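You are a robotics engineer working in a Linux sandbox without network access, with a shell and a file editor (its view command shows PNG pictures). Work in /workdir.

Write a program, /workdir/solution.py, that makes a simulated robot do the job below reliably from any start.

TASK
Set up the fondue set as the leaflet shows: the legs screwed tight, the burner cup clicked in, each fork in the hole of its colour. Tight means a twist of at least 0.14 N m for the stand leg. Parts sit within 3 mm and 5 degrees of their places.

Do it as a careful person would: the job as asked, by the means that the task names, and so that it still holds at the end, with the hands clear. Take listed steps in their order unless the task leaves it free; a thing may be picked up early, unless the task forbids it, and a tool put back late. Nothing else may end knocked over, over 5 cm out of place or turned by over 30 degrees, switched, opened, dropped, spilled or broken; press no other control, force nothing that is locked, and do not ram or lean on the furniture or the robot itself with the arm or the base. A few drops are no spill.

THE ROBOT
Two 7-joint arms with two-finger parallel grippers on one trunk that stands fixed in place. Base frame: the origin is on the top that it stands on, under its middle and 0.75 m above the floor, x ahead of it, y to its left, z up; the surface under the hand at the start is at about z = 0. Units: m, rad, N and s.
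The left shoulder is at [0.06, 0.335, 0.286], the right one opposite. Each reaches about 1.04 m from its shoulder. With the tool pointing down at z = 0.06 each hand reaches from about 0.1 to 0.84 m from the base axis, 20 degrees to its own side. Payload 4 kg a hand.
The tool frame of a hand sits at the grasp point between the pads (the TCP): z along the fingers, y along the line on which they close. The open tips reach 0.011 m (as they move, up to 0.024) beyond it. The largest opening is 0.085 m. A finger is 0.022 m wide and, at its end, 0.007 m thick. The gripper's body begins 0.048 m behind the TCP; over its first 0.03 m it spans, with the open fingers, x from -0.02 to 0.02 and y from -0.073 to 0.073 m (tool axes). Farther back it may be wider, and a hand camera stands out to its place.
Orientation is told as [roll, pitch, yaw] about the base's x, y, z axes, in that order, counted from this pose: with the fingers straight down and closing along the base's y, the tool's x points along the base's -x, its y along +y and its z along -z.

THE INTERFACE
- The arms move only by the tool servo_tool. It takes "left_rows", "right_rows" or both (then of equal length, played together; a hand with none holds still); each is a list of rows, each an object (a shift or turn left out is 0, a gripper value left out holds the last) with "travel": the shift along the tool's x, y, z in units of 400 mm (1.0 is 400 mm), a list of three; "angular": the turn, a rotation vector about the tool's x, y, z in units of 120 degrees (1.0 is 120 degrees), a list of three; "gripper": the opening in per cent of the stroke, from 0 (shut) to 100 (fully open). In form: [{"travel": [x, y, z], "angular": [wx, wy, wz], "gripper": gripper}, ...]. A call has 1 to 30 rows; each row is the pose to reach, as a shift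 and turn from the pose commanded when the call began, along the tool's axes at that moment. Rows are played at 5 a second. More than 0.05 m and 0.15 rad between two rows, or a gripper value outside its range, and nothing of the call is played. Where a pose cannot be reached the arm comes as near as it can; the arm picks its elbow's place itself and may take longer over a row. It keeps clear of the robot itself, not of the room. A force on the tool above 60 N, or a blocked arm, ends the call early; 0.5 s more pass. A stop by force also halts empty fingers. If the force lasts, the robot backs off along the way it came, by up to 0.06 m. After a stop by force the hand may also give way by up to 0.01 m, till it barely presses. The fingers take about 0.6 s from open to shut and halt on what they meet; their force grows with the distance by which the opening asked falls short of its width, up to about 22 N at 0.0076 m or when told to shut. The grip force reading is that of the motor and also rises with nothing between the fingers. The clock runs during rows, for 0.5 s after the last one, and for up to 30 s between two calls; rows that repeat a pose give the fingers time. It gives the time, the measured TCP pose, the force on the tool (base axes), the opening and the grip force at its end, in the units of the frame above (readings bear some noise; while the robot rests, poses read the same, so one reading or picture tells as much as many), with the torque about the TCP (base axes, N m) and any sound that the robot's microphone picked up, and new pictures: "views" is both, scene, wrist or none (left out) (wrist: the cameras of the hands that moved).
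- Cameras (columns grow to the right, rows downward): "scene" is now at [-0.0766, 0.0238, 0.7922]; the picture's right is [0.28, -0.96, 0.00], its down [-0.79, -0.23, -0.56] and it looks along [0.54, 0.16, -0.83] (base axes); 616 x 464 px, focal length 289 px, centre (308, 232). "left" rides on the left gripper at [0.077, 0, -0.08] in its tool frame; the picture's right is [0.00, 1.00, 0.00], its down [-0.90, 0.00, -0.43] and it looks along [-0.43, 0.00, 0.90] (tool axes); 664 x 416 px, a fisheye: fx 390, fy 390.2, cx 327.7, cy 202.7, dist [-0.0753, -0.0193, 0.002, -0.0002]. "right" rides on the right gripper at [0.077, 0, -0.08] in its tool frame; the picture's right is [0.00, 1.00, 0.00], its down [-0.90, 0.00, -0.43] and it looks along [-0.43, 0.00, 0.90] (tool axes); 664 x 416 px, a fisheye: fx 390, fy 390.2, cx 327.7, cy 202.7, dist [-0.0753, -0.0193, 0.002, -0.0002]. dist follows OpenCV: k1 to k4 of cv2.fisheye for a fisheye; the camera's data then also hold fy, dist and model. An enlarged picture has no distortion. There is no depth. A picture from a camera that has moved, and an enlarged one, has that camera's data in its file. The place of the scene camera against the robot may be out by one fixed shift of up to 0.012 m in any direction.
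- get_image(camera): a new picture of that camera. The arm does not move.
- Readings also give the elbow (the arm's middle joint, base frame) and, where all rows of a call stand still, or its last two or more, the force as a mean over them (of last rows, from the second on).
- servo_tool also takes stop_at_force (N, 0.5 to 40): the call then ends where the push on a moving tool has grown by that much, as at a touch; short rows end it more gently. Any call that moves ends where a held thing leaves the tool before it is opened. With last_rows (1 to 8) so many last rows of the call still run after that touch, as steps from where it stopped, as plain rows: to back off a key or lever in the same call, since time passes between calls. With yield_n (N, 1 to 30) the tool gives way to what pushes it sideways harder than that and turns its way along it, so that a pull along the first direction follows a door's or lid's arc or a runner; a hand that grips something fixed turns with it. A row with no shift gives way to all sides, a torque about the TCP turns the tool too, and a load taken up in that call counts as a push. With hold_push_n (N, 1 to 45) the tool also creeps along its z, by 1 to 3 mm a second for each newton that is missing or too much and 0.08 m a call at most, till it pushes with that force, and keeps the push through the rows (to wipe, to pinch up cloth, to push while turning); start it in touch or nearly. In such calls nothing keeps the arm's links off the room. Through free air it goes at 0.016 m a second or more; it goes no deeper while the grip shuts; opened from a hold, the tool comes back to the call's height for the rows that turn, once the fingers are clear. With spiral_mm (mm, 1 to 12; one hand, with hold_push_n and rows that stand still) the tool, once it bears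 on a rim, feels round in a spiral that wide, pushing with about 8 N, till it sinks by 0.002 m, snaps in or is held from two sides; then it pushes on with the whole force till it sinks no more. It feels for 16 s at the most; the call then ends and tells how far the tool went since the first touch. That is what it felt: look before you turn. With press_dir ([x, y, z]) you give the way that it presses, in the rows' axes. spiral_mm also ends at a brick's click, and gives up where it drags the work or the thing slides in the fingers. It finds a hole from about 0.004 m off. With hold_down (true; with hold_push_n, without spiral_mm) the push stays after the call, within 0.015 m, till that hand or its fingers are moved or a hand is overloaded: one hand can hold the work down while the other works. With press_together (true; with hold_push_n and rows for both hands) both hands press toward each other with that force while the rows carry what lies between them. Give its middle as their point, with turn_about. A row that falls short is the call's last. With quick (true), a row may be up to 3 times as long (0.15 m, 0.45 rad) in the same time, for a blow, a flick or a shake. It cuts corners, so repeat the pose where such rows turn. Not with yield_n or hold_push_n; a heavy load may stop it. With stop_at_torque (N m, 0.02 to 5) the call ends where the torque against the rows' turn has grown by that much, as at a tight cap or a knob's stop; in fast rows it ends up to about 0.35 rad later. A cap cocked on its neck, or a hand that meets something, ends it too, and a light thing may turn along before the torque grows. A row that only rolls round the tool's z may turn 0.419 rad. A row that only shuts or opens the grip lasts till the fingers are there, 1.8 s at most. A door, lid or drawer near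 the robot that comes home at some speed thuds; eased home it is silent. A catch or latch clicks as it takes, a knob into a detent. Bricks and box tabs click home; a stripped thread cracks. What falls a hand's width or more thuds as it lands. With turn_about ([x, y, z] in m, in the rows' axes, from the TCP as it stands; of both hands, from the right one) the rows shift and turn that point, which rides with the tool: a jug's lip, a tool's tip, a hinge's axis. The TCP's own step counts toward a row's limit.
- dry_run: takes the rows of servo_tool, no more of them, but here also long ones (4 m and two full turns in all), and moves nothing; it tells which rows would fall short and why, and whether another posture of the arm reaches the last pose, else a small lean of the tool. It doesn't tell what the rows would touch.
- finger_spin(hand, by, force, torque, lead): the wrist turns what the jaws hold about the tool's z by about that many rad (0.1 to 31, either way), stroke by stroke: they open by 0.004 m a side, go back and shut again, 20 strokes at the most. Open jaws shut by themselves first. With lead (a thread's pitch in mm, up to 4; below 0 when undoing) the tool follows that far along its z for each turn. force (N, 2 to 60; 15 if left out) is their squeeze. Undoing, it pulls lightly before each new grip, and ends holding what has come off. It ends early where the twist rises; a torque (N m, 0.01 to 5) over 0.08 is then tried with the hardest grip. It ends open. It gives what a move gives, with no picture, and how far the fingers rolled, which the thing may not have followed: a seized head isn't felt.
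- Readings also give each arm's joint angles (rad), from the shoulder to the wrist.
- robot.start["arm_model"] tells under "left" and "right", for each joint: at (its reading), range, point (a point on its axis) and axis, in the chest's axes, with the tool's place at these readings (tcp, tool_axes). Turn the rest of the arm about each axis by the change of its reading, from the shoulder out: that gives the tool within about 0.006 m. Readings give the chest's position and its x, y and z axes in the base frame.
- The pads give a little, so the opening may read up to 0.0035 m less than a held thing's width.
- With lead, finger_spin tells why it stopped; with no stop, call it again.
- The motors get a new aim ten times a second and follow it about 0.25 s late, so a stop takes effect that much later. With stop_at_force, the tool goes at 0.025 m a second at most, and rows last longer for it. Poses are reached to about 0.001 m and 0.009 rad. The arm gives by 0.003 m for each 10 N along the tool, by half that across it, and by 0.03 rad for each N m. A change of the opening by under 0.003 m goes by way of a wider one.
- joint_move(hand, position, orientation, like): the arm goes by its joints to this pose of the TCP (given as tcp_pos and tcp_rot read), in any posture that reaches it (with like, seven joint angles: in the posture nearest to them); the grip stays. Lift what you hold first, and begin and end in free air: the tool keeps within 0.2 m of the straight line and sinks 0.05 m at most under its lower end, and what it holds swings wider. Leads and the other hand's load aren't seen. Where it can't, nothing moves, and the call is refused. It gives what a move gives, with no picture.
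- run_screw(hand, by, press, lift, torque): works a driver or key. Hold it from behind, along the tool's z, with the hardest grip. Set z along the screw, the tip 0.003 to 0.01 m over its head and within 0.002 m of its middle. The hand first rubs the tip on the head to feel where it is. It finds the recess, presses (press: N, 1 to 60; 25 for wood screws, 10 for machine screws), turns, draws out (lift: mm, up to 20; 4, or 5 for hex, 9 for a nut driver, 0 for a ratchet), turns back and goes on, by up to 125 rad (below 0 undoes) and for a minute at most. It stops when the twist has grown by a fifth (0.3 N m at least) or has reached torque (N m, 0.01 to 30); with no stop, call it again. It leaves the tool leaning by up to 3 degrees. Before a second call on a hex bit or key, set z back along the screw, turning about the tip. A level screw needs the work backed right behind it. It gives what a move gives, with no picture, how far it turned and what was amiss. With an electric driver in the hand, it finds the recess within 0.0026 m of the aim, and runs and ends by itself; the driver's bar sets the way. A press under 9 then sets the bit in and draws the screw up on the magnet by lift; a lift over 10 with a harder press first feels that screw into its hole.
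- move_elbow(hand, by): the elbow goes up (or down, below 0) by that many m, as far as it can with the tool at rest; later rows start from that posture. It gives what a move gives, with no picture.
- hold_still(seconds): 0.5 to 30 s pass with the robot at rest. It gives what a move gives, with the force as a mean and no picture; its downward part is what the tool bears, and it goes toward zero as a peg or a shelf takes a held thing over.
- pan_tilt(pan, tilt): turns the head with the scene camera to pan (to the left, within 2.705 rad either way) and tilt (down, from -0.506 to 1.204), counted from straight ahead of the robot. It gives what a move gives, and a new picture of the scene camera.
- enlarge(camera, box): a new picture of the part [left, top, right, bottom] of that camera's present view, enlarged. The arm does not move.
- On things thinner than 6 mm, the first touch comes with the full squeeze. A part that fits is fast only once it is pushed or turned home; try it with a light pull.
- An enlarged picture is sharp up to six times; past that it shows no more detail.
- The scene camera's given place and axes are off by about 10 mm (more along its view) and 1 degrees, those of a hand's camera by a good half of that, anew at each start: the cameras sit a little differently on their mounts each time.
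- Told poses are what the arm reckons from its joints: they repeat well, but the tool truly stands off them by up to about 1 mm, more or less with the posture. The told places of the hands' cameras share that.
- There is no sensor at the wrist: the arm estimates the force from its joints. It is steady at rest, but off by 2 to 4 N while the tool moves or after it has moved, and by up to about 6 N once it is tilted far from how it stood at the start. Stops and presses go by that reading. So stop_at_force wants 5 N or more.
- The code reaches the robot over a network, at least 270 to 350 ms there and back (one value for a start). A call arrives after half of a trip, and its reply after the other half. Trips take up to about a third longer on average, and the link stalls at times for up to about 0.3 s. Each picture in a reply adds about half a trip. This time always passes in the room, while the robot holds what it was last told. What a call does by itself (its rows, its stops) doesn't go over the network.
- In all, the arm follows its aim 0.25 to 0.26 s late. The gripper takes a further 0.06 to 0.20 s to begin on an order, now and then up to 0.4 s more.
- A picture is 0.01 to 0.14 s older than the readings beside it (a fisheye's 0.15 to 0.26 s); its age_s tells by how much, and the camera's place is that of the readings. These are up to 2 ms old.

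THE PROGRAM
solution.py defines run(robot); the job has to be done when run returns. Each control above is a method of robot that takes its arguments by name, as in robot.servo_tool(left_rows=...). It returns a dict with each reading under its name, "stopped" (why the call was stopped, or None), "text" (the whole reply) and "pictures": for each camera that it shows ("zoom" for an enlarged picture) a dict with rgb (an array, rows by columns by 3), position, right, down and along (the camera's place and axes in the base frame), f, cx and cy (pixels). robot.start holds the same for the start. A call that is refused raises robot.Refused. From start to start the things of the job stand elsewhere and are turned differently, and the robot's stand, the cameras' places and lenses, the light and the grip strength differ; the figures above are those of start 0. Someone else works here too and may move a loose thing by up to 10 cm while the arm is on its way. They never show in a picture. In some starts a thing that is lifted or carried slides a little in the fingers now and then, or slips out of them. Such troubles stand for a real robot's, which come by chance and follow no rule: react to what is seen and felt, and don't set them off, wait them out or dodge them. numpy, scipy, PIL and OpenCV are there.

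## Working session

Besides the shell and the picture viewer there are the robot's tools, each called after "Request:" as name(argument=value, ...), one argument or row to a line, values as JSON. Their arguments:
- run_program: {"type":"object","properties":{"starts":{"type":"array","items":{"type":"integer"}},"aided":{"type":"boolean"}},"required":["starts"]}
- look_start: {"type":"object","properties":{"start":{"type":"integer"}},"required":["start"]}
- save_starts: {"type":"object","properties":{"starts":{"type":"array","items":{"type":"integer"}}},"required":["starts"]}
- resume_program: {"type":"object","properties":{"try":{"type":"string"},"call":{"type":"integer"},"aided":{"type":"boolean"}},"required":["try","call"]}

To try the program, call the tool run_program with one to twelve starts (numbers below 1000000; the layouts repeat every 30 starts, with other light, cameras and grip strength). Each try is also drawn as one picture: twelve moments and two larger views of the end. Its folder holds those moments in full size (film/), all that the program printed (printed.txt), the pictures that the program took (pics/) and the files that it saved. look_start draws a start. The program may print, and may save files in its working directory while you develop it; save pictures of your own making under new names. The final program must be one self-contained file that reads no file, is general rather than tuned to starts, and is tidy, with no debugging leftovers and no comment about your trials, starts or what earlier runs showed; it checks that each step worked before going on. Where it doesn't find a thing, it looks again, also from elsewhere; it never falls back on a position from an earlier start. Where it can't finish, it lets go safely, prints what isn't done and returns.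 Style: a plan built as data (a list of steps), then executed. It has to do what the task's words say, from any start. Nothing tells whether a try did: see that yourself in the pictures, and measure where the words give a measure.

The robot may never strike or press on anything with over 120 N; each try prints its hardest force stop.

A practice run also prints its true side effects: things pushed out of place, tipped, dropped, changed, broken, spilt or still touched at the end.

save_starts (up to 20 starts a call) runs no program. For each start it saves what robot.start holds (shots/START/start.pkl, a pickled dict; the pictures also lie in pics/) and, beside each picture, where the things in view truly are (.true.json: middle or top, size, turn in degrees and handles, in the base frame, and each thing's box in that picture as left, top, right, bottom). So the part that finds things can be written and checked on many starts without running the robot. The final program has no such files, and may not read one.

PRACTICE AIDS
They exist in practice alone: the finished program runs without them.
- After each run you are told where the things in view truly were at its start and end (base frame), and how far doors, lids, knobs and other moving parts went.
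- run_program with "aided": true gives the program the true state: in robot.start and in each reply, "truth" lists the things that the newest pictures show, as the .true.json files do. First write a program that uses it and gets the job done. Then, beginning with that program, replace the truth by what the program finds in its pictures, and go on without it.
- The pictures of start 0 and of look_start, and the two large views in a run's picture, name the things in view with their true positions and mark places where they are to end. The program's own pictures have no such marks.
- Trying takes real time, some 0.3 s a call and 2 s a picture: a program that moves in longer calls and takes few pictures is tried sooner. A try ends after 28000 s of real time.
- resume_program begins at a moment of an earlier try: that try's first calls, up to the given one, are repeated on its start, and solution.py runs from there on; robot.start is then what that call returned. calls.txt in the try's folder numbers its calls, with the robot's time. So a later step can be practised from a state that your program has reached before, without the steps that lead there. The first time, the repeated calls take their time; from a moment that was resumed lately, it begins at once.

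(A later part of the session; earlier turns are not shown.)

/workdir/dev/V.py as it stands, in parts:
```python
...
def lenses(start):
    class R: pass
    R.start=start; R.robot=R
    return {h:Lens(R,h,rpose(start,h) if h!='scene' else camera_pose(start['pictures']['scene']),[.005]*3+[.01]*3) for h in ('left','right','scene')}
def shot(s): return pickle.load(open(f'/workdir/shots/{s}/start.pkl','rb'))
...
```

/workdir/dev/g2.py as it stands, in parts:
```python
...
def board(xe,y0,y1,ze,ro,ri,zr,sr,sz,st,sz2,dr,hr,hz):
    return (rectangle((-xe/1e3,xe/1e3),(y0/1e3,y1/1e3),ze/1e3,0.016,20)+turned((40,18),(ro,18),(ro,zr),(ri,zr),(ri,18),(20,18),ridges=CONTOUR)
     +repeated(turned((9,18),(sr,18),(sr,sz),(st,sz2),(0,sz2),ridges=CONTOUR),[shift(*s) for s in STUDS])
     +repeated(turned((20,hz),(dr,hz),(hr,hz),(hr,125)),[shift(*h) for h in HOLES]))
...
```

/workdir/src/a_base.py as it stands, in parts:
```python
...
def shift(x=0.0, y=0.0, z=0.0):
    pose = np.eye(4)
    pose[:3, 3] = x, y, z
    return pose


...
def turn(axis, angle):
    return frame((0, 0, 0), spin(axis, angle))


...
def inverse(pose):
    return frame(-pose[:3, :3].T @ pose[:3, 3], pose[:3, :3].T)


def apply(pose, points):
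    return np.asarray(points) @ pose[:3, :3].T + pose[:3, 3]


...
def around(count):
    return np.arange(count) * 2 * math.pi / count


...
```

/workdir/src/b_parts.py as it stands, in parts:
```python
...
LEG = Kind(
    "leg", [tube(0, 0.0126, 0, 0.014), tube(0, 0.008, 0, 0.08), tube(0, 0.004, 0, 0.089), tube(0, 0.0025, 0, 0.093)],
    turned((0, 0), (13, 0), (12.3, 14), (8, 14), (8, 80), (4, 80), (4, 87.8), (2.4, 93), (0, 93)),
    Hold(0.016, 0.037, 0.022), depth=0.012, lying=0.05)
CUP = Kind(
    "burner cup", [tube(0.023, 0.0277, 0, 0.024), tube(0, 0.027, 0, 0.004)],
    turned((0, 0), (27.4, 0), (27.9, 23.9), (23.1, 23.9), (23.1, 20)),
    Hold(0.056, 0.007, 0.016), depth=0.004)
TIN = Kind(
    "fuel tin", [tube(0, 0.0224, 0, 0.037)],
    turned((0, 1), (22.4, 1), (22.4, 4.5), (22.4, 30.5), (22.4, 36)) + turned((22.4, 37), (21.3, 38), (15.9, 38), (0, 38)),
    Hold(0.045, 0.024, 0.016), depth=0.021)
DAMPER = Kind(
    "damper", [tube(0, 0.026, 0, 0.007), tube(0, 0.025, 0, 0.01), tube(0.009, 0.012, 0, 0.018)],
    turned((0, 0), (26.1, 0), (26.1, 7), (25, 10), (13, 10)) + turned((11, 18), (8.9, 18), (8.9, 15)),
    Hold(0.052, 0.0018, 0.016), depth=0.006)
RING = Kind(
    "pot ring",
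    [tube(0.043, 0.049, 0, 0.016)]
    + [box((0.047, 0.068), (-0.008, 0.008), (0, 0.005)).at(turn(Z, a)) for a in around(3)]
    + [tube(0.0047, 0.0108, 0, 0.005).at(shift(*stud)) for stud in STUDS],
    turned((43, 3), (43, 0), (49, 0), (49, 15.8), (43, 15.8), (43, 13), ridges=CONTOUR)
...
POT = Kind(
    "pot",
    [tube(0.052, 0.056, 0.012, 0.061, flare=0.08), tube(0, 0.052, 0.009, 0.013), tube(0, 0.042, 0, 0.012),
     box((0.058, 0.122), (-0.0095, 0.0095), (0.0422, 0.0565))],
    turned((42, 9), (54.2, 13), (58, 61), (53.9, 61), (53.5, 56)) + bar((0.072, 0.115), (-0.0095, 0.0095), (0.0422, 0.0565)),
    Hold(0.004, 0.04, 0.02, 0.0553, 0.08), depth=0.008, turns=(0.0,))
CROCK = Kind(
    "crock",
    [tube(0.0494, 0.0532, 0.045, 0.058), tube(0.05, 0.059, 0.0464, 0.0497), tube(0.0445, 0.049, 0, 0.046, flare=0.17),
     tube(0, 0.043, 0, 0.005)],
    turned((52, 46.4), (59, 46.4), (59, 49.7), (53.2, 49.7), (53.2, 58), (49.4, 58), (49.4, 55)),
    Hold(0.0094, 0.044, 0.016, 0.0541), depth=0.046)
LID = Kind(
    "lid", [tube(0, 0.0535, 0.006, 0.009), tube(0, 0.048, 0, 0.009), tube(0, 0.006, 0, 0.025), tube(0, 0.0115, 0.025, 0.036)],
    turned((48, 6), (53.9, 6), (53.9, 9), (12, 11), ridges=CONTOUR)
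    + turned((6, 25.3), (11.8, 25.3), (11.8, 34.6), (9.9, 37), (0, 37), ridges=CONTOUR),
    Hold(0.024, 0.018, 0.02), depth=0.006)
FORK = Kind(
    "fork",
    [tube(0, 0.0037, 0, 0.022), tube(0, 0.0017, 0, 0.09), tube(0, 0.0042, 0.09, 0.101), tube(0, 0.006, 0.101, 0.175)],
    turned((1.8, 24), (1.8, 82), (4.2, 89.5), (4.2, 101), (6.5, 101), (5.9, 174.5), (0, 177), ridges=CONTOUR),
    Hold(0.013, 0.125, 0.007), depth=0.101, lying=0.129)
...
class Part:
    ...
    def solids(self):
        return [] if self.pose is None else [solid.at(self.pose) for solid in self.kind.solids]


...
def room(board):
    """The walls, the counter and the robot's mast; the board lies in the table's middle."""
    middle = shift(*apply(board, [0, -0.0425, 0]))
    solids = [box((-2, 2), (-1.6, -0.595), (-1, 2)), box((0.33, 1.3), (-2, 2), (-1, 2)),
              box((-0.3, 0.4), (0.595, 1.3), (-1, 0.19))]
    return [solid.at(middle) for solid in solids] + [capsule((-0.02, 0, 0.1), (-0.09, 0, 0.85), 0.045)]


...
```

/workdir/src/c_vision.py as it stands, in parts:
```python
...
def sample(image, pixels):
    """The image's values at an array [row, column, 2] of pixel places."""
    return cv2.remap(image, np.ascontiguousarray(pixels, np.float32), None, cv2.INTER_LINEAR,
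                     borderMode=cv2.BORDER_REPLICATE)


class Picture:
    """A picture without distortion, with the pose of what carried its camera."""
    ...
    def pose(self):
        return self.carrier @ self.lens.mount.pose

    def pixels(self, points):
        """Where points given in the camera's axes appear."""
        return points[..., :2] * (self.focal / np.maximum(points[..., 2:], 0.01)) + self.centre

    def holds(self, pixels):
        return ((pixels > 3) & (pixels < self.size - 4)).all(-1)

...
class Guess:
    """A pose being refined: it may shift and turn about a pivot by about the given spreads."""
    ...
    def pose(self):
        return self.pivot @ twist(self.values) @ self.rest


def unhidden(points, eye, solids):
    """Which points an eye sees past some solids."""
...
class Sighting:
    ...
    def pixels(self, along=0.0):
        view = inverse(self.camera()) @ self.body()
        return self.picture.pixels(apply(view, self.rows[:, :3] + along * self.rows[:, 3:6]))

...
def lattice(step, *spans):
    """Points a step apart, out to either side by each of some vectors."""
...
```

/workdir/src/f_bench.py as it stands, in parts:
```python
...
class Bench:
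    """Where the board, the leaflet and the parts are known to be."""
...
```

```bash
cd /workdir && cat dev/x2.py dev/x1.py dev/logger.py dev/lay.py dev/V.py dev/mock.py dev/build.sh; for s in 10 12 16 19 20 24 27 29; do echo "== $s"; grep -E "True|False|cpu" runs/016_start$s/out.txt | cut -c1-130; done
```

```text
import os
def run(robot):
    cv2.setNumThreads(1)
    link=Link(robot); hands={h:Hand(link,h) for h in ('left','right')}
    p=robot.start['pictures']['scene']; head=Lens(link,'scene',camera_pose(p),[.01,.01,.02,.012,.012,.012])
    b=Bench(); LOG=[]
    def keep(pic,tag):
        LOG.append(dict(tag=tag,data=dict(rgb=pic.rgb,f=pic.focal,cx=pic.centre[0]+.5,cy=pic.centre[1]+.5),carrier=pic.carrier,opening=pic.opening,lens=pic.lens.name,truth=TRUTH.get('now'),read={k:v for k,v in link.readings.items() if k not in('pictures','arm_model','truth')})); return pic
    TRUTH['now']=robot.start.get('truth')
    P('board',b.find_board(keep(Picture(p,head,camera_pose(p)),'start')),untwist(b.board.pose))
    other=lambda h:hands['left' if h.name=='right' else 'right']
    def solids(h): return b.solids()+room(b.board.pose)+other(h).solids(other(h).posture)
    def bring(c): c.hand.travel(c.waiting,c.posture,gripper_balls(STROKE),Obstacles(solids(c.hand)+[SLAB]))
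    def park(h): bring(resting(h,Obstacles(solids(h)))); P('parked',h.name,h.posture)
    try:
        pics=[]
        for name,side in (('left',1),('right',-1)):
            h=hands[name]; park(other(h)); h.grip(0.05); seen=[]
            for k in range(2):
                c=best_view(h,apply(b.board.pose,[0,-.04,.02]),0.24,solids(h),seen); bring(c); seen.append(c.tool)
                pics.append(keep(h.look_wide(),'board')); P(name,round(c.cost,1),int(pics[-1].focal),pics[-1].centre,b.calibrate(pics),untwist(b.board.pose),h.lens.mount.values*1000,link.readings['clock'])
            h.grip(STROKE); by=b.board.pose[1,3]-.04
            for x,y in ((.47,by+.38*side),(.16,by+.4*side),(.16,by+.12*side)):
                c=best_view(h,np.array([x,y,0]),0.33,solids(h))
                if c is None: P('no view',x,y); continue
                bring(c); keep(h.look_wide(),'survey'); P(name,x,round(y,2),round(c.cost,1),'tilt',round(np.pi-lean(c.tool),2),link.readings['clock'])
        park(hands['right'])
        r=link.call('get_image',camera='scene')['pictures']['scene']; keep(Picture(r,head,camera_pose(r)),'scene')
        for dy in (.3,-.3):
            keep(head.look(camera_pose(r),np.array([[x,by+dy+y,0] for x in (.05,.6) for y in (-.28,.28)])),'scenezoom')
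    finally:
        P('cpu',time.process_time())
        pickle.dump(dict(log=LOG,board=b.board.pose,leaflet=b.leaflet.pose,mounts={l.name:l.mount.pose for l in (head,hands['left'].lens,hands['right'].lens)}),open('log.pkl','wb'))
import pickle
class Lens:
    def __init__(s,*a): pass
np.set_printoptions(precision=4,suppress=True,linewidth=200)
KN={'stand leg':LEG,'burner cup':CUP,'fuel tin':TIN,'burner damper':DAMPER,'pot ring':RING,'fondue pot':POT,'dip crock':CROCK,'fondue lid':LID}
def truth_pose(t):
    k=KN.get(t['name'],FORK); c=np.array(t['centre']); yaw=np.radians(t['yaw'])
    if k is FORK: return k,shift(*c)@turn(Z,yaw)@turn(X,-np.radians(t['tilt']))@shift(z=-0.0885)
    T=shift(c[0],c[1],t['foot_top_z'][0])@turn(Z,yaw)
    if k is POT: T=T@shift(-0.032)
    if k is RING: T=T@turn(Z,np.pi/2)@shift(-0.0185)
    return k,T
LOG=[]
def room(board):
    middle = shift(*apply(board, [0, -0.0425, 0]))
    solids = [box((-2, 2), (-1.6, -0.595), (-1, 2)), box((0.33, 1.3), (-2, 2), (-1, 2)), box((-0.3, 0.4), (0.595, 1.3), (-1, 0.19))]
    solids += [box((0.125 + 0.25 * z, 0.26), (-0.14, 0.3), (0, z + 0.04)) for z in np.arange(0, 0.3, 0.04)]
    return [solid.at(middle) for solid in solids] + STAND
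def run(robot):
    try: main(robot)
    finally:
        pickle.dump(LOG,open('log.pkl','wb'))
def main(robot):
    robot.start['arm_model']=MODEL
    robot.start['pictures']={'left':0,'right':0}; robot.start['chest position']=[0,0,.2858]
    link=Link(robot); hands={h:Hand(link,h) for h in ('left','right')}
    def snap(cam,tag,box=(92,160,572,260),names=()):
        r=link.call('enlarge',camera=cam,box=list(box))
        LOG.append(dict(tag=tag,pic=r['pictures']['zoom'],read={k:v for k,v in link.readings.items() if k not in('pictures','arm_model')},own={k:v for k,v in r.items() if k!='pictures'}))
        P('   pic',len(LOG)-1,tag,[(t['name'],t['centre'],t['yaw'],t['tilt'],t['foot_top_z']) for t in r.get('truth',[]) if t['name'] in names])
        return r
    def say(r,h,tag):
        keep=[l for l in r['text'].split('\n') if not l.startswith(('left_','right_','chest','head','clock')) and 'joints allow' not in l]
        P(tag,r['clock'],h.pose[:3,3],'F',h.reading('wrist_force'),'op',h.opening,h.reading('grasp_force'))
    T={}
    for cam in ('scene','left','right'):
        for t in link.call('get_image',camera=cam)['truth']: T[t['name'],tuple(t['centre'])]=t
    parts=[Part(t['name'],*truth_pose(t)) for t in T.values() if 'base' not in t['name']]
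    legs=np.array([p.pose[:3,3] for p in parts if p.kind is LEG]); P(legs,[t for t in T.values() if 'base' in t['name']])
    c=legs.mean(0); yaw=np.mean([(heading(l-c)+0.5)%THIRD-0.5 for l in legs]); B=shift(c[0],c[1])@turn(Z,yaw); P('B',c,yaw)
    park={}
    def fixed(without): return room(B)+[x.at(B) for x in BOARD.solids]+[x for o in parts if o is not without for x in o.solids()]
    for n,y,yw in (('left',0.42,-1.57),('right',-0.58,1.57)):
        pose=shift(0.36,y,0.3)@turn(Z,np.pi if n=='left' else 1.57)@DOWN
        q,cost=hands[n].options([pose],Obstacles(fixed(None))); park[n]=(pose,q[np.argmin(cost+effort(q,hands[n].posture))])
    other=lambda h:hands['left' if h.name=='right' else 'right']
    slab=[box((-2,2),(-2,2),(-1,0.1))]
    def goto(h,pose,q,part=None,held=None):
        balls=gripper_balls(h.opening)
        if held is not None: balls=np.vstack([balls,carried(held,part.kind.balls())])
        h.travel(pose,q,balls,Obstacles(fixed(part if held is not None else None)+other(h).solids(other(h).posture)+slab))
    goals=[('burner cup',shift(z=.018)),('fuel tin',shift(z=.021)),('burner damper',shift(z=.054)),('pot ring',shift(z=.0965)),('fondue pot',shift(z=.105)@turn(Z,1.92)),('dip crock',shift(z=.12)),('fondue lid',shift(z=.172))]+[(c+' fondue fork',shift(*h)@shift(z=.027)) for c,h in zip(FORK_COLOURS[:2],HOLES)]
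    below=None; goals=goals[3:]
    while goals:
        name,g=goals.pop(0)
        p=[p for p in parts if p.name==name][0]; k=p.kind; goal=B@g
        if k is POT: goal[2,3]=below+0.008
        if k is CROCK: goal[2,3]=below+0.0145
        if k is LID: goal[2,3]=below+0.052
        obs={n:Obstacles(fixed(p)+other(h).solids(park[other(h).name][1])) for n,h in hands.items()}
        cs=[best_carry(h,p,goal,obs[n],[],20) for n,h in hands.items()]
        c=min([c for c in cs if c],key=lambda c:c.cost); h=c.hand; o=other(h)
        P('==',name,h.name,round(c.cost,1),'tilt',round(np.pi-lean(c.tool),2))
        if apart(o.pose,park[o.name][0])[0]>0.02: goto(o,*park[o.name])
        h.grip(k.hold.width+k.hold.slack); goto(h,c.waiting,c.posture); snap(h.name,name+' look',names=[name])
        say(h.slide(c.tool@shift(z=-0.004),0.005,stop_at_force=9),h,'down'); h.steady(c.tool); say(h.grip(0),h,'grip')
        if h.opening<0.001:
            h.grip(k.hold.width+k.hold.slack); h.go(c.waiting)
            t=[t for t in snap(h.name,'again',(0,0,664,416),names=[name])['truth'] if t['name']==name][0]; p.pose=truth_pose(t)[1]; goals.insert(0,(name,g)); continue
        held=inverse(h.pose)@p.pose; snap(h.name,name+' gripped',names=[name])
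        h.slide(raised(h.pose,0.02),0.005); say(h.slide(raised(c.tool,rise_from(k,p.pose))),h,'lift'); snap(h.name,name+' lifted',(60,200,604,300),names=[name])
        c=best_place(h,k,held,goal,obs[h.name]); goto(h,c.waiting,c.posture,p,held); h.steady(c.waiting)
        P('expect',(h.pose@held)[:3,3]); snap(h.name,name+' over',(60,160,604,260),names=[name])
        if k in (FORK,RING,POT): 
            r=link.call('get_image',camera='scene')['pictures']['scene']; x=(apply(goal,[0,0,0.15 if k is FORK else 0.03])-r['position'])@np.array([r['right'],r['down'],r['along']]).T
            u,v=r['f']*x[0]/x[2]+r['cx'],r['f']*x[1]/x[2]+r['cy']; snap('scene',name+' scene',[int(u-52),int(v-39),int(u+52),int(v+39)])
        h.steady(raised(c.tool,k.depth+0.012)); snap(h.name,name+' near',(60,160,604,260),names=[name])
        r=h.slide(raised(c.tool,-0.012),0.002 if k is not FORK else 0.004,stop_at_force=7); say(r,h,'touch'); P('  part z',(h.pose@held)[2,3])
        if k is TIN and (h.pose@held)[2,3]>0.03:
            say(h.rows([{}]*5,hold_push_n=8 if k is TIN else 25,spiral_mm=3,press_dir=(-h.pose[2,:3]).tolist()),h,'spiral'); P('  part z',(h.pose@held)[2,3])
        p.pose=h.pose@held; h.grip(k.hold.width+min(k.hold.slack,0.012)); h.go(backed(h.pose),0.015)
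        r=snap(h.name,name+' left',names=[name,'fondue base'])
        t=[t for t in r['truth'] if t['name']==name]
        if t: below=t[0]['foot_top_z'][0]; p.pose[2,3]=below
        if k is FORK: h.go(raised(h.pose,0.06))
import pickle, time, os
np.set_printoptions(precision=4,suppress=True,linewidth=220)
_OUT=open('out.txt','w',buffering=1); _LOG=open('calls.pk','wb'); _N=[0]; TRUTH={}
def P(*a): print(*a,file=_OUT)
_call=Link.call
def _logged(self,control,**k):
    _N[0]+=1
    try: r=_call(self,control,**k)
    except Setback as e: P(' #',_N[0],'REFUSED',str(e)[:200]); raise
    rec={a:v for a,v in r.items() if a not in('pictures','arm_model')}
    rec['cams']={c:{a:v for a,v in p.items() if a!='rgb'} for c,p in r.get('pictures',{}).items()}
    pickle.dump((_N[0],control,k,rec),_LOG); _LOG.flush()
    if 'truth' in r: TRUTH['now']=r['truth']
    keep=[l.replace('the force on the tool changed by as much as was asked','force').split('; the commanded')[0][:150] for l in r['text'].split('\n') if l and not l.startswith(('left_','right_','chest','head','clock')) and 'joints allow' not in l and ' times' not in l]
    if keep and control not in('get_image','enlarge'): P(' #',_N[0],control,r.get('clock'),' | '.join(keep))
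    return r
Link.call=_logged
import json,glob,pickle,numpy as np,cv2
def things(s):
    out={}
    for c in ('scene','left','right'):
        for t in json.load(open(f'/workdir/shots/{s}/pics/000_{c}.true.json'))['things']:
            out[(t['name'],tuple(t['centre']))]=t
    return list(out.values())
if __name__=='__main__':
    import collections
    for s in range(30):
        T=things(s); print(s,len(T),' '.join('%s(%.2f,%.2f)'%(t['name'].split()[-1] if 'fork' not in t['name'] else 'F%d'%t['yaw'],*t['centre'][:2]) for t in T if 'fork' not in t['name'] or 'blue' in t['name']))
import sys,pickle,time,json,glob; sys.path.insert(0,'/workdir/dev')
from sheet import sheet
for f in ('a_base','a2_outline','b_parts','c_vision'): exec(open(f'/workdir/src/{f}.py').read())
np.set_printoptions(precision=2,suppress=True,linewidth=200)
def rpose(r,h): return frame(r[h+'_tcp_pos'],Rotation.from_euler('xyz',r[h+'_tcp_rot']).as_matrix())@DOWN
def lenses(start):
    class R: pass
    R.start=start; R.robot=R
    return {h:Lens(R,h,rpose(start,h) if h!='scene' else camera_pose(start['pictures']['scene']),[.005]*3+[.01]*3) for h in ('left','right','scene')}
def shot(s): return pickle.load(open(f'/workdir/shots/{s}/start.pkl','rb'))
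def draw(sightings,scale=1):
    im=cv2.resize(sightings[0].picture.rgb,None,fx=scale,fy=scale,interpolation=cv2.INTER_AREA if scale<1 else cv2.INTER_CUBIC)
    for s in sightings:
        s.measure(3); ok=(np.abs(s.misses())<1)&(s.strengths>3)
        for u,o in zip((s.pixels()+0.5)*scale-0.5,ok): cv2.circle(im,(int(u[0]*8),int(u[1]*8)),9,(0,255,0) if o else (255,0,255),-1,cv2.LINE_AA,3)
    return im
def old(run): return pickle.load(open(f'/workdir/runs/{run}/log.pkl','rb'))
def oldpic(e,LN,told=False):
    p=e['pic']; r=e['read']
    h=min(('left','right'),key=lambda h:np.linalg.norm(np.array(r[h+'_tcp_pos'])-p['position']))
    if np.linalg.norm(np.array(r[h+'_tcp_pos'])-p['position'])>0.15: return Picture(p,LN['scene'],camera_pose(p))
    pic=Picture(p,LN[h],camera_pose(p)@inverse(LN[h].mount.pivot@LN[h].mount.rest) if told else rpose(r,h),r[h+'_opening']); pic.hand=h; return pic
import pickle,numpy as np,copy
from scipy.spatial.transform import Rotation
class Mock:
    class Refused(Exception): pass
    def __init__(s,G,start,truth=()):
        s.G=G; s.start=start; s.r={k:v for k,v in start.items()}; s.truth=list(truth); s.t=0; s.n=0
        s.arms={h:G['Arm'](start['arm_model'][h],np.array([0,0,.2858])) for h in ('left','right')}
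        s.q={h:np.array(start[h+'_joint angles']) for h in s.arms}; s.op={h:start[h+'_opening'] for h in s.arms}
    def tool(s,h): return s.arms[h].forward(s.q[h][None])[2][0]
    def reply(s,stopped=None,text=''):
        r=dict(s.r); r.pop('arm_model',None); s.n+=1; s.t+=0.85
        for h in s.arms:
            T=s.tool(h); r[h+'_tcp_pos']=T[:3,3].tolist(); r[h+'_tcp_rot']=Rotation.from_matrix((T@s.G['DOWN'])[:3,:3]).as_euler('xyz').tolist(); r[h+'_joint angles']=s.q[h].tolist(); r[h+'_opening']=s.op[h]
        r.update(stopped=stopped,text=text,clock=round(s.t,1)); return r
    def servo_tool(s,left_rows=None,right_rows=None,**k):
        text=''
        for h,rows in (('left',left_rows),('right',right_rows)):
            if not rows: continue
            assert len(rows)<=30; T=s.tool(h); last=np.zeros(6)
            for row in rows:
                v=np.r_[np.array(row.get('travel',[0,0,0]))*.4,np.array(row.get('angular',[0,0,0]))*2.0944]
                assert np.linalg.norm((v-last)[:3])<=0.05 and np.linalg.norm((v-last)[3:])<=0.42
                s.t+=max(0.2,np.linalg.norm((v-last)[:3])/0.025 if 'stop_at_force' in k else 0); last=v
                q=s.arms[h].settle(s.q[h],T@s.G['twist'](v))
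                if s.arms[h].slack(q).min()<0: text='out of reach'; break
                s.q[h]=q
                if 'gripper' in row: s.op[h]=row['gripper']*.00085; s.t+=0.5
        return s.reply(text=text)
    def joint_move(s,hand,position,orientation,like):
        T=s.G['frame'](position,Rotation.from_euler('xyz',orientation).as_matrix())@s.G['DOWN']
        q=s.arms[hand].settle(np.array(like),T); s.t+=0.8+np.abs(q-s.q[hand]).max()/0.33; s.q[hand]=q; return s.reply()
    def pic(s,cam):
        p=dict(rgb=np.zeros((8,8,3),np.uint8),position=np.array([0,0,.8]),right=np.array([0,-1.,0]),down=np.array([-1.,0,0]),along=np.array([0,0,-1.]),f=300,cx=300,cy=200)
        s.t+=2.5; return dict(stopped=None,text='',pictures={cam:p},truth=s.truth)
    def get_image(s,camera): return s.pic(camera)
    def enlarge(s,camera,box): return s.pic('zoom')
    def pan_tilt(s,pan,tilt): r=s.reply(); r.update(s.pic('scene')); return r
    def finger_spin(s,**k): s.t+=120; return s.reply('the twist at the wrist rose to the torque asked for')
#!/bin/bash
# usage: build.sh src-parts... (names in src or dev)
cd /workdir; : > solution.py
for f in "$@"; do if [ -f src/$f.py ]; then cat src/$f.py; else cat dev/$f.py; fi >> solution.py; done
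python3 -m py_compile solution.py
== 10
board True [ 0.3784 -0.1574  0.      0.      0.      0.0143]
left 0.9 336 [321.  438.8] True [ 0.3952 -0.1594  0.      0.      0.      0.0004] [-8.8336  0.6196  8.0257 -1.1866 -5.049   4.8718
left 1.0 316 [320.8 446.2] True [ 0.3956 -0.1591  0.      0.      0.      0.0003] [-8.7162  0.547   8.1069 -2.5074 -6.9981  4.565 
right 0.5 337 [321.  437.8] True [ 0.3957 -0.1591  0.      0.      0.     -0.0021] [ -3.7077  -1.3413  -1.2605  -2.7017  -9.3655 -
right 0.5 332 [318.7 447.3] False [ 0.3957 -0.1591  0.      0.      0.     -0.0021] [-3.8005 -1.0844 -1.0669 -4.0881 -8.3087 -5.86
cpu 2.29673856
== 12
board True [ 0.4025 -0.0527  0.      0.      0.      0.0039]
left 0.5 337 [323.2 436.5] True [ 0.3946 -0.0596  0.      0.      0.      0.0047] [-0.6204 -6.8427  3.0579  7.777   0.846   2.8796
left 0.5 331 [304.7 439.4] True [ 0.395  -0.06    0.      0.      0.      0.0014] [-0.5305 -6.5121  3.1239 10.0553 -0.012   4.8837
right 0.5 337 [319.9 439.2] True [ 0.395  -0.06    0.      0.      0.      0.0004] [ 2.8156  5.3143  3.2419  5.7839 -4.5049 -7.453
right 0.5 334 [324.2 436.2] True [ 0.3948 -0.06    0.      0.      0.     -0.0009] [ 2.9066  5.4161  3.0998  7.4666 -4.0322 -7.626
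cpu 2.21305356
== 16
board True [0.3549 0.0967 0.     0.     0.     0.0114]
left 0.5 337 [318.9 437.5] True [0.3441 0.0893 0.     0.     0.     0.0021] [-9.6943  2.3401 11.2466 -3.5913 -1.9515  7.6871] 8.0
left 0.5 313 [322.9 442.4] True [ 0.3449  0.0892  0.      0.      0.     -0.0021] [-9.5662  2.4753 11.4032 -2.8714 -4.1165  9.2418
right 0.6 338 [320.  438.1] True [ 0.3448  0.0892  0.      0.      0.     -0.002 ] [ 1.209   0.6463  3.5645 11.1257 -3.4501 -2.657
right 0.5 331 [312.4 437.9] True [ 0.3447  0.0899  0.      0.      0.     -0.0017] [  1.729    0.7648   4.0962  12.707  -10.0973  
cpu 2.353274339
== 19
board True [0.3401 0.1014 0.     0.     0.     0.0183]
left 0.8 336 [318.8 439.7] True [0.3439 0.0895 0.     0.     0.     0.005 ] [ 0.6531  7.6086  3.0985 -7.5637 -0.7202  5.1842] 8.6
left 0.7 332 [337.2 436.5] True [0.3447 0.0894 0.     0.     0.     0.0014] [ 0.8458  7.6939  3.2706 -7.4573 -3.4219  6.2529] 15.8
right 0.6 338 [322.1 437.9] True [0.3448 0.0894 0.     0.     0.     0.    ] [  4.4369  -2.9474 -12.0297   7.4662  -9.3569 -14.074
right 0.5 354 [311.6 445.8] True [ 0.345   0.0895  0.      0.      0.     -0.0012] [  5.1478  -3.352  -12.8603   3.0246  -9.7854 -
cpu 2.39886847
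== 20
board True [ 0.3461 -0.0326  0.      0.      0.      0.0104]
left 0.6 338 [322.1 436.9] True [ 0.3451 -0.0103  0.      0.      0.     -0.0011] [-0.3589  1.9987 -8.4639  2.7971 -7.0678  0.9713
left 0.5 348 [324.4 443. ] True [ 0.3445 -0.01    0.      0.      0.      0.0002] [-0.5285  1.8877 -8.6028  1.4209 -4.81    0.8805
right 0.5 337 [318.9 438. ] True [ 0.3446 -0.01    0.      0.      0.      0.0003] [ -6.7548   1.9555   7.3178 -15.235  -11.8178  
right 0.5 318 [331.8 443.3] True [ 0.3448 -0.01    0.      0.      0.      0.0019] [ -6.8892   2.1781   7.0755 -11.5397 -10.1637  
cpu 2.28530374
== 24
board True [ 0.4104  0.1331  0.      0.      0.     -0.0064]
left 0.8 336 [319.9 437.2] True [0.3941 0.1406 0.     0.     0.     0.0016] [  9.734   -0.4509 -11.8631  -4.2991  -4.5811   5.7266
left 0.7 361 [325.5 433.9] True [0.3942 0.1412 0.     0.     0.     0.0022] [  9.7905  -0.5984 -11.8412  -6.8652  -5.2731   6.2344
right 0.6 336 [318.8 439. ] True [0.3942 0.1412 0.     0.     0.     0.0032] [-5.3238 -0.2853 13.2197 -2.4931  9.6653  8.0279] 38.
right 0.5 316 [318.6 435.8] True [0.3941 0.141  0.     0.     0.     0.0047] [-5.3789 -0.3063 13.0992 -0.7824 10.5336  6.4648] 46.
cpu 2.456555059
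== 27
board True [0.4105 0.0533 0.     0.     0.     0.0188]
left 0.3 338 [320.  436.6] True [0.3944 0.0402 0.     0.     0.     0.    ] [  2.8712  -0.5124 -12.2875  -5.4907  -3.8389  -2.7666
left 0.5 358 [323.3 440.5] True [ 0.3949  0.0397  0.      0.      0.     -0.0019] [  2.9444  -0.3553 -12.9611  -3.8946  -4.9081  -
right 0.5 338 [320.  438.1] True [ 0.3949  0.0397  0.      0.      0.     -0.0011] [ 4.5569 -0.5211 -5.3277  8.2989 -2.8801  9.351
right 0.5 347 [313.6 439.5] True [ 0.3951  0.0399  0.      0.      0.     -0.0006] [ 4.654  -0.7634 -5.275   6.4161 -4.1531  8.277
cpu 2.305710999
== 29
board True [ 0.3501  0.1902  0.      0.      0.     -0.012 ]
left 0.6 336 [316.8 438.8] True [ 0.345   0.1895  0.      0.      0.     -0.0019] [-1.1859  5.9466 -0.5738  4.6425 12.495   0.1977
left 0.5 342 [324.3 435.4] True [ 0.3452  0.1893  0.      0.      0.     -0.0034] [-1.2472  6.0468 -0.5684  5.6164 12.8976  1.1067
right 0.6 337 [322.1 439. ] True [ 0.3452  0.1893  0.      0.      0.     -0.003 ] [ 1.4784 -1.829   1.4728 -0.7358 -3.4584  0.587
right 0.5 335 [317.8 438.5] True [ 0.3453  0.1895  0.      0.      0.     -0.0028] [ 1.4444 -2.0773  1.3822 -2.7206 -2.7215 -0.560
cpu 2.33143676
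```

```bash
cd /workdir && cat dev/sheet.py && cat > dev/h1.py <<'E'
import sys; sys.path.insert(0,'/workdir/dev')
from V import *
s=int(sys.argv[1]); D=pickle.load(open(f'/workdir/runs/016_start{s}/log.pkl','rb'))
ims=[e['data']['rgb'] for e in D['log'] if e['tag'] in sys.argv[2].split(',')]
print([i.shape for i in ims])
W=int(sys.argv[3])
ims=[cv2.resize(i,(W,W*i.shape[0]//i.shape[1]),interpolation=cv2.INTER_AREA) for i in ims]
H=max(i.shape[0] for i in ims); ims=[np.pad(i,((0,H-i.shape[0]),(0,0),(0,0))) for i in ims]
while len(ims)%3: ims.append(ims[0]*0)
cv2.imwrite('/workdir/v/a.png',np.vstack([np.hstack(ims[i:i+3]) for i in range(0,len(ims),3)])[...,::-1])
E
python3 dev/h1.py 10 survey 600
```

```text
import pickle,sys,cv2,numpy as np
def sheet(ims,out,cols=3,labels=None):
    H=max(i.shape[0] for i in ims); W=max(i.shape[1] for i in ims)
    rows=(len(ims)+cols-1)//cols
    S=np.zeros((rows*H,cols*W,3),np.uint8)
    for k,i in enumerate(ims):
        i=np.ascontiguousarray(i[:,:,::-1])
        if labels: cv2.putText(i,str(labels[k]),(4,16),0,0.55,(0,255,255),2)
        S[k//cols*H:k//cols*H+i.shape[0],k%cols*W:k%cols*W+i.shape[1]]=i
    cv2.imwrite(out,S)
if __name__=='__main__':
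    L=pickle.load(open(sys.argv[1],'rb'))
    if len(sys.argv)==2:
        print([(i,e['tag']) for i,e in enumerate(L)])
    else:
        idx=[int(a) for a in sys.argv[3].split(',')]
        sheet([L[i]['pic']['rgb'] for i in idx],sys.argv[2],int(sys.argv[4]) if len(sys.argv)>4 else 2,[f"{i} {L[i]['tag']}" for i in idx])
[(664, 664, 3), (664, 664, 3), (664, 664, 3), (664, 664, 3), (664, 664, 3), (664, 664, 3)]
```

View /workdir/v/a.png

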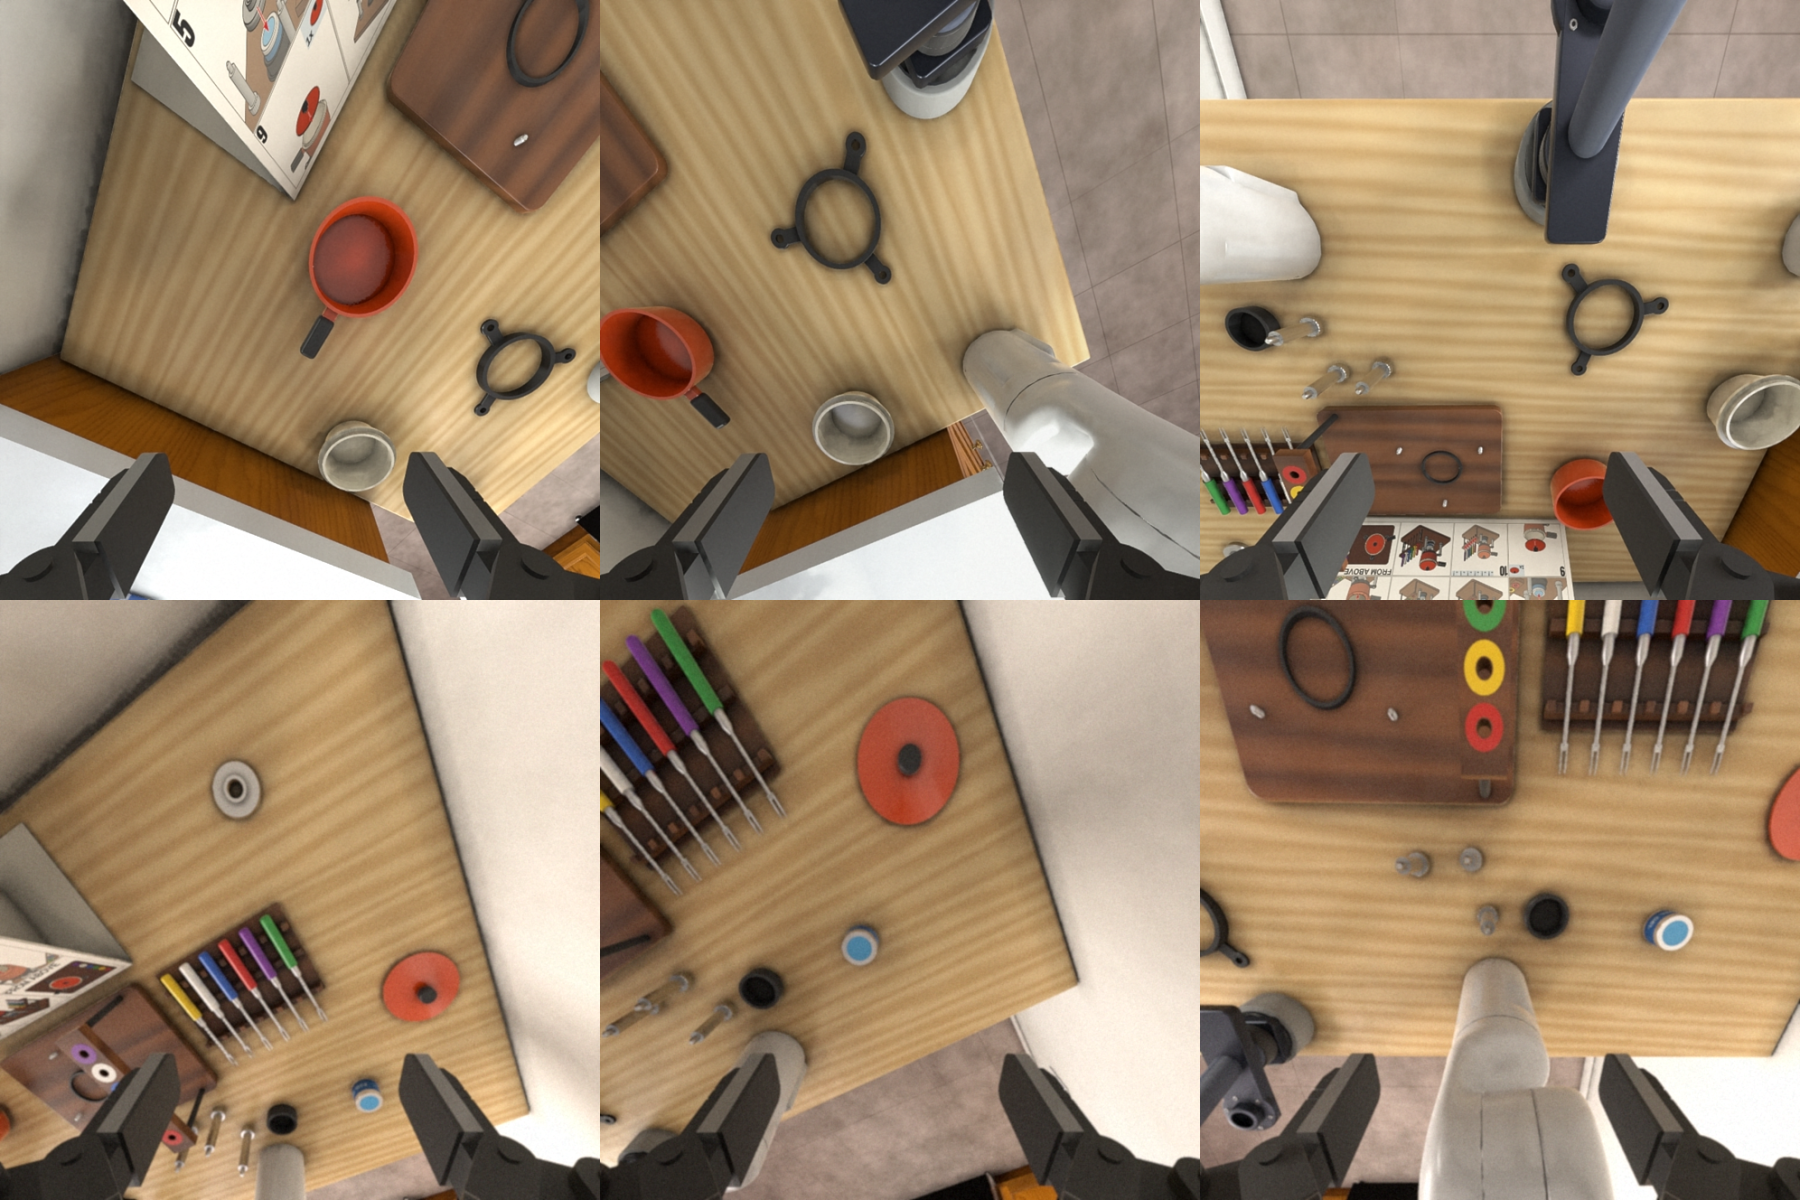

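```bash
cd /workdir && cat > dev/S.py <<'E'
import sys; sys.path.insert(0,'/workdir/dev')
from V import *
from lay import things
for f in ('f_bench',): exec(open(f'/workdir/src/{f}.py').read())
KN={'stand leg':LEG,'burner cup':CUP,'fuel tin':TIN,'burner damper':DAMPER,'pot ring':RING,'fondue pot':POT,'dip crock':CROCK,'fondue lid':LID}
def truth_pose(t):
    k=KN.get(t['name'],FORK); c=np.array(t['centre']); yaw=np.radians(t['yaw'])
    if k is FORK: return k,shift(*c)@turn(Z,yaw)@turn(X,-np.radians(t['tilt']))@shift(z=-0.0885)
    T=shift(c[0],c[1],t['foot_top_z'][0])@turn(Z,yaw)
    if k is POT: T=T@shift(-0.032)
    if k is RING: T=T@turn(Z,np.pi/2)@shift(-0.0185)
    return k,T
STARTS=(0,3,5,8,10,12,16,19,20,24,27,29)
def survey(s,tags=('survey',)):
    D=pickle.load(open(f'/workdir/runs/016_start{s}/log.pkl','rb')); LN=lenses(shot(s))
    for n,l in LN.items(): l.mount=Guess(D['mounts'][n],[.005]*3+[.01]*3)
    pics=[Picture(e['data'],LN[e['lens']],e['carrier'],e['opening']) for e in D['log'] if e['tag'] in tags]
    T={}
    for e in D['log']:
        for t in e['truth'] or []: T[t['name'],tuple(t['centre'])]=t
    b=Bench(); b.board.pose=D['board']; b.leaflet.pose=D['leaflet']
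    return b,pics,[Part(t['name'],*truth_pose(t)) for t in T.values() if t['name'] in KN or 'fondue fork' in t['name']],T
E
cat > dev/h2.py <<'E'
from S import *
def ring(r,z,n=8): return [(r*math.cos(a)/1e3,r*math.sin(a)/1e3,z/1e3) for a in around(n)]
def axis(*zs): return [(0,0,z/1e3) for z in zs]
SP={LEG.name:{'legfoot':ring(10.5,13.5),'legtop':ring(5,80,4),'legshaft':axis(30,45,60)},CUP.name:{'cup':ring(20,20)},TIN.name:{'gel':ring(9,38),'tinrim':ring(19,38),'label':ring(22,18)},DAMPER.name:{'damper':ring(19,10)},RING.name:{'ring':ring(46,10,12)},POT.name:{'pot':ring(30,30)+ring(53,40),'handle':[(.09,0,.052),(.11,0,.052)]},CROCK.name:{'crock':ring(30,30)+ring(52,50)},LID.name:{'lid':ring(35,10),'knob':ring(5,35,4)},'fork':{'fork':axis(110,125,140,155,170),'shaft':axis(40,60,94)}}
R={}
for s in STARTS:
    b,pics,parts,T=survey(s,('survey','board'))
    if s==0: print({t['name'] for t in T.values()})
    for p in parts: b.parts[id(p)]=p
    for pic in pics:
        cam=inverse(pic.pose); eye=pic.pose[:3,3]; img=pic.rgb.astype(np.float32)
        def col(pts,solids):
            pts=np.array(pts); px=pic.pixels(apply(cam,pts)); ok=pic.holds(px)&(apply(cam,pts)[:,2]>.05)
            if not ok.any(): return np.zeros((0,3))
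            px=px[ok][unhidden(pts[ok],eye,solids)]
            return sample(img,px[None])[0] if len(px) else np.zeros((0,3))
        tb=apply(b.board.pose,[0,-.04,0])*[0,1,0]+lattice(.02,.28*X,.55*Y)+[.33,0,0]
        w=col(tb,b.solids()+pic.fingers+room(b.board.pose)); W=np.median(w,0)
        f=lambda c:np.log((c+8)/(W+8))
        R.setdefault('wood',[]).append(f(w)); R.setdefault('W',[]).append(np.log(W[None]+8))
        R.setdefault('board',[]).append(f(col(apply(b.board.pose,lattice(.02,.09*X,.09*Y)+[0,0,.018]),b.solids(b.board)+pic.fingers)))
        for p in parts:
            for n,pts in SP[p.kind.name].items():
                R.setdefault(n if n!='fork' else p.name.split()[0],[]).append(f(col(apply(p.pose,pts),b.solids(p)+pic.fingers)))
R={k:np.vstack(v) for k,v in R.items()}
pickle.dump(R,open('/tmp/cols.pkl','wb'))
for k,v in R.items():
    F=np.c_[v[:,0]-v[:,1],v[:,2]-v[:,1],v.mean(1)]
    print('%-9s'%k,'%5d'%len(v),*[np.percentile(F[:,i],[5,25,50,75,95]) for i in range(3)])
E
cd dev && time python3 h2.py
```

```text
{'burner damper', 'fondue pot', 'stand leg', 'pot ring', 'white fondue fork', 'red fondue fork', 'yellow fondue fork', 'purple fondue fork', 'green fondue fork', 'dip crock', 'burner cup', 'fuel tin', 'fondue lid', 'blue fondue fork'}
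wood      61427 [-0.04 -0.02  0.    0.02  0.06] [-0.04 -0.01  0.01  0.04  0.13] [-0.81 -0.16  0.    0.12  0.28]
W           120 [0.1  0.13 0.15 0.19 0.23] [-0.39 -0.35 -0.33 -0.3  -0.27] [4.8  4.91 4.97 5.03 5.1 ]
board      6980 [0.05 0.13 0.17 0.19 0.21] [-0.01  0.03  0.07  0.12  0.19] [-0.94 -0.71 -0.59 -0.5  -0.34]
red         239 [0.65 0.83 0.89 0.93 0.98] [0.19 0.22 0.23 0.25 0.28] [-0.69 -0.6  -0.56 -0.49 -0.27]
shaft      1043 [-0.16 -0.15 -0.14 -0.13 -0.11] [0.24 0.27 0.29 0.3  0.32] [-0.09  0.05  0.15  0.24  0.4 ]
yellow      289 [-0.02  0.    0.01  0.02  0.03] [-1.14 -1.02 -0.94 -0.84 -0.62] [-0.33 -0.25 -0.19 -0.11  0.09]
green       175 [-0.87 -0.84 -0.81 -0.79 -0.73] [-0.33 -0.31 -0.29 -0.25 -0.19] [-0.61 -0.55 -0.5  -0.45 -0.35]
blue        292 [-0.63 -0.59 -0.55 -0.51 -0.42] [0.73 0.83 0.85 0.87 0.91] [-0.52 -0.44 -0.39 -0.31 -0.16]
white       314 [-0.16 -0.15 -0.14 -0.14 -0.13] [0.26 0.27 0.27 0.28 0.29] [0.19 0.28 0.36 0.41 0.49]
purple      194 [0.27 0.33 0.35 0.37 0.4 ] [0.9  0.96 0.99 1.02 1.06] [-0.45 -0.39 -0.34 -0.29 -0.17]
gel         454 [-0.73 -0.7  -0.67 -0.63 -0.56] [0.5  0.52 0.53 0.55 0.56] [-0.15 -0.05  0.01  0.05  0.11]
tinrim      460 [-0.2  -0.16 -0.15 -0.13 -0.09] [0.24 0.27 0.29 0.31 0.34] [0.06 0.19 0.26 0.37 0.55]
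label       491 [-0.7  -0.55 -0.34 -0.16 -0.05] [0.16 0.31 0.49 0.56 0.69] [-0.83 -0.48 -0.17  0.05  0.35]
damper      441 [-0.18 -0.15 -0.14 -0.13 -0.08] [0.23 0.27 0.28 0.3  0.32] [-0.15 -0.02  0.06  0.14  0.55]
ring        787 [-0.16 -0.14 -0.12 -0.09 -0.04] [0.14 0.22 0.26 0.29 0.32] [-1.62 -1.31 -0.99 -0.81 -0.55]
pot         880 [0.3  0.5  0.7  1.02 1.13] [-0.91 -0.71 -0.26  0.    0.19] [-1.79 -1.4  -0.84 -0.56 -0.22]
handle       63 [-0.19 -0.16 -0.15 -0.14 -0.13] [0.28 0.3  0.3  0.31 0.33] [-1.   -0.89 -0.83 -0.61 -0.43]
crock       493 [-0.15 -0.13 -0.12 -0.1  -0.08] [0.14 0.17 0.2  0.23 0.26] [-0.45 -0.2  -0.    0.28  0.5 ]
lid         291 [0.3  0.45 0.51 0.57 0.64] [-0.05  0.03  0.08  0.11  0.17] [-0.56 -0.41 -0.32 -0.26 -0.15]
knob        131 [-0.17 -0.15 -0.14 -0.14 -0.12] [0.27 0.28 0.3  0.31 0.32] [-1.05 -1.   -0.93 -0.87 -0.76]
legfoot    1868 [-0.15 -0.13 -0.11 -0.04  0.01] [-0.01  0.11  0.24  0.27  0.3 ] [-0.5  -0.32 -0.2  -0.07  0.35]
legtop      743 [-0.15 -0.13 -0.11 -0.08 -0.02] [0.11 0.2  0.25 0.28 0.3 ] [-0.48 -0.31 -0.19 -0.02  0.31]
legshaft    636 [-0.11 -0.01  0.    0.01  0.03] [-0.04 -0.01  0.01  0.04  0.24] [-0.44 -0.32 -0.24 -0.18 -0.09]
cup         492 [-0.2  -0.17 -0.15 -0.13 -0.09] [0.23 0.27 0.3  0.32 0.35] [-2.12 -1.88 -1.65 -1.38 -0.79]
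real	0m5.014s
user	0m4.945s
sys	0m0.207s
```

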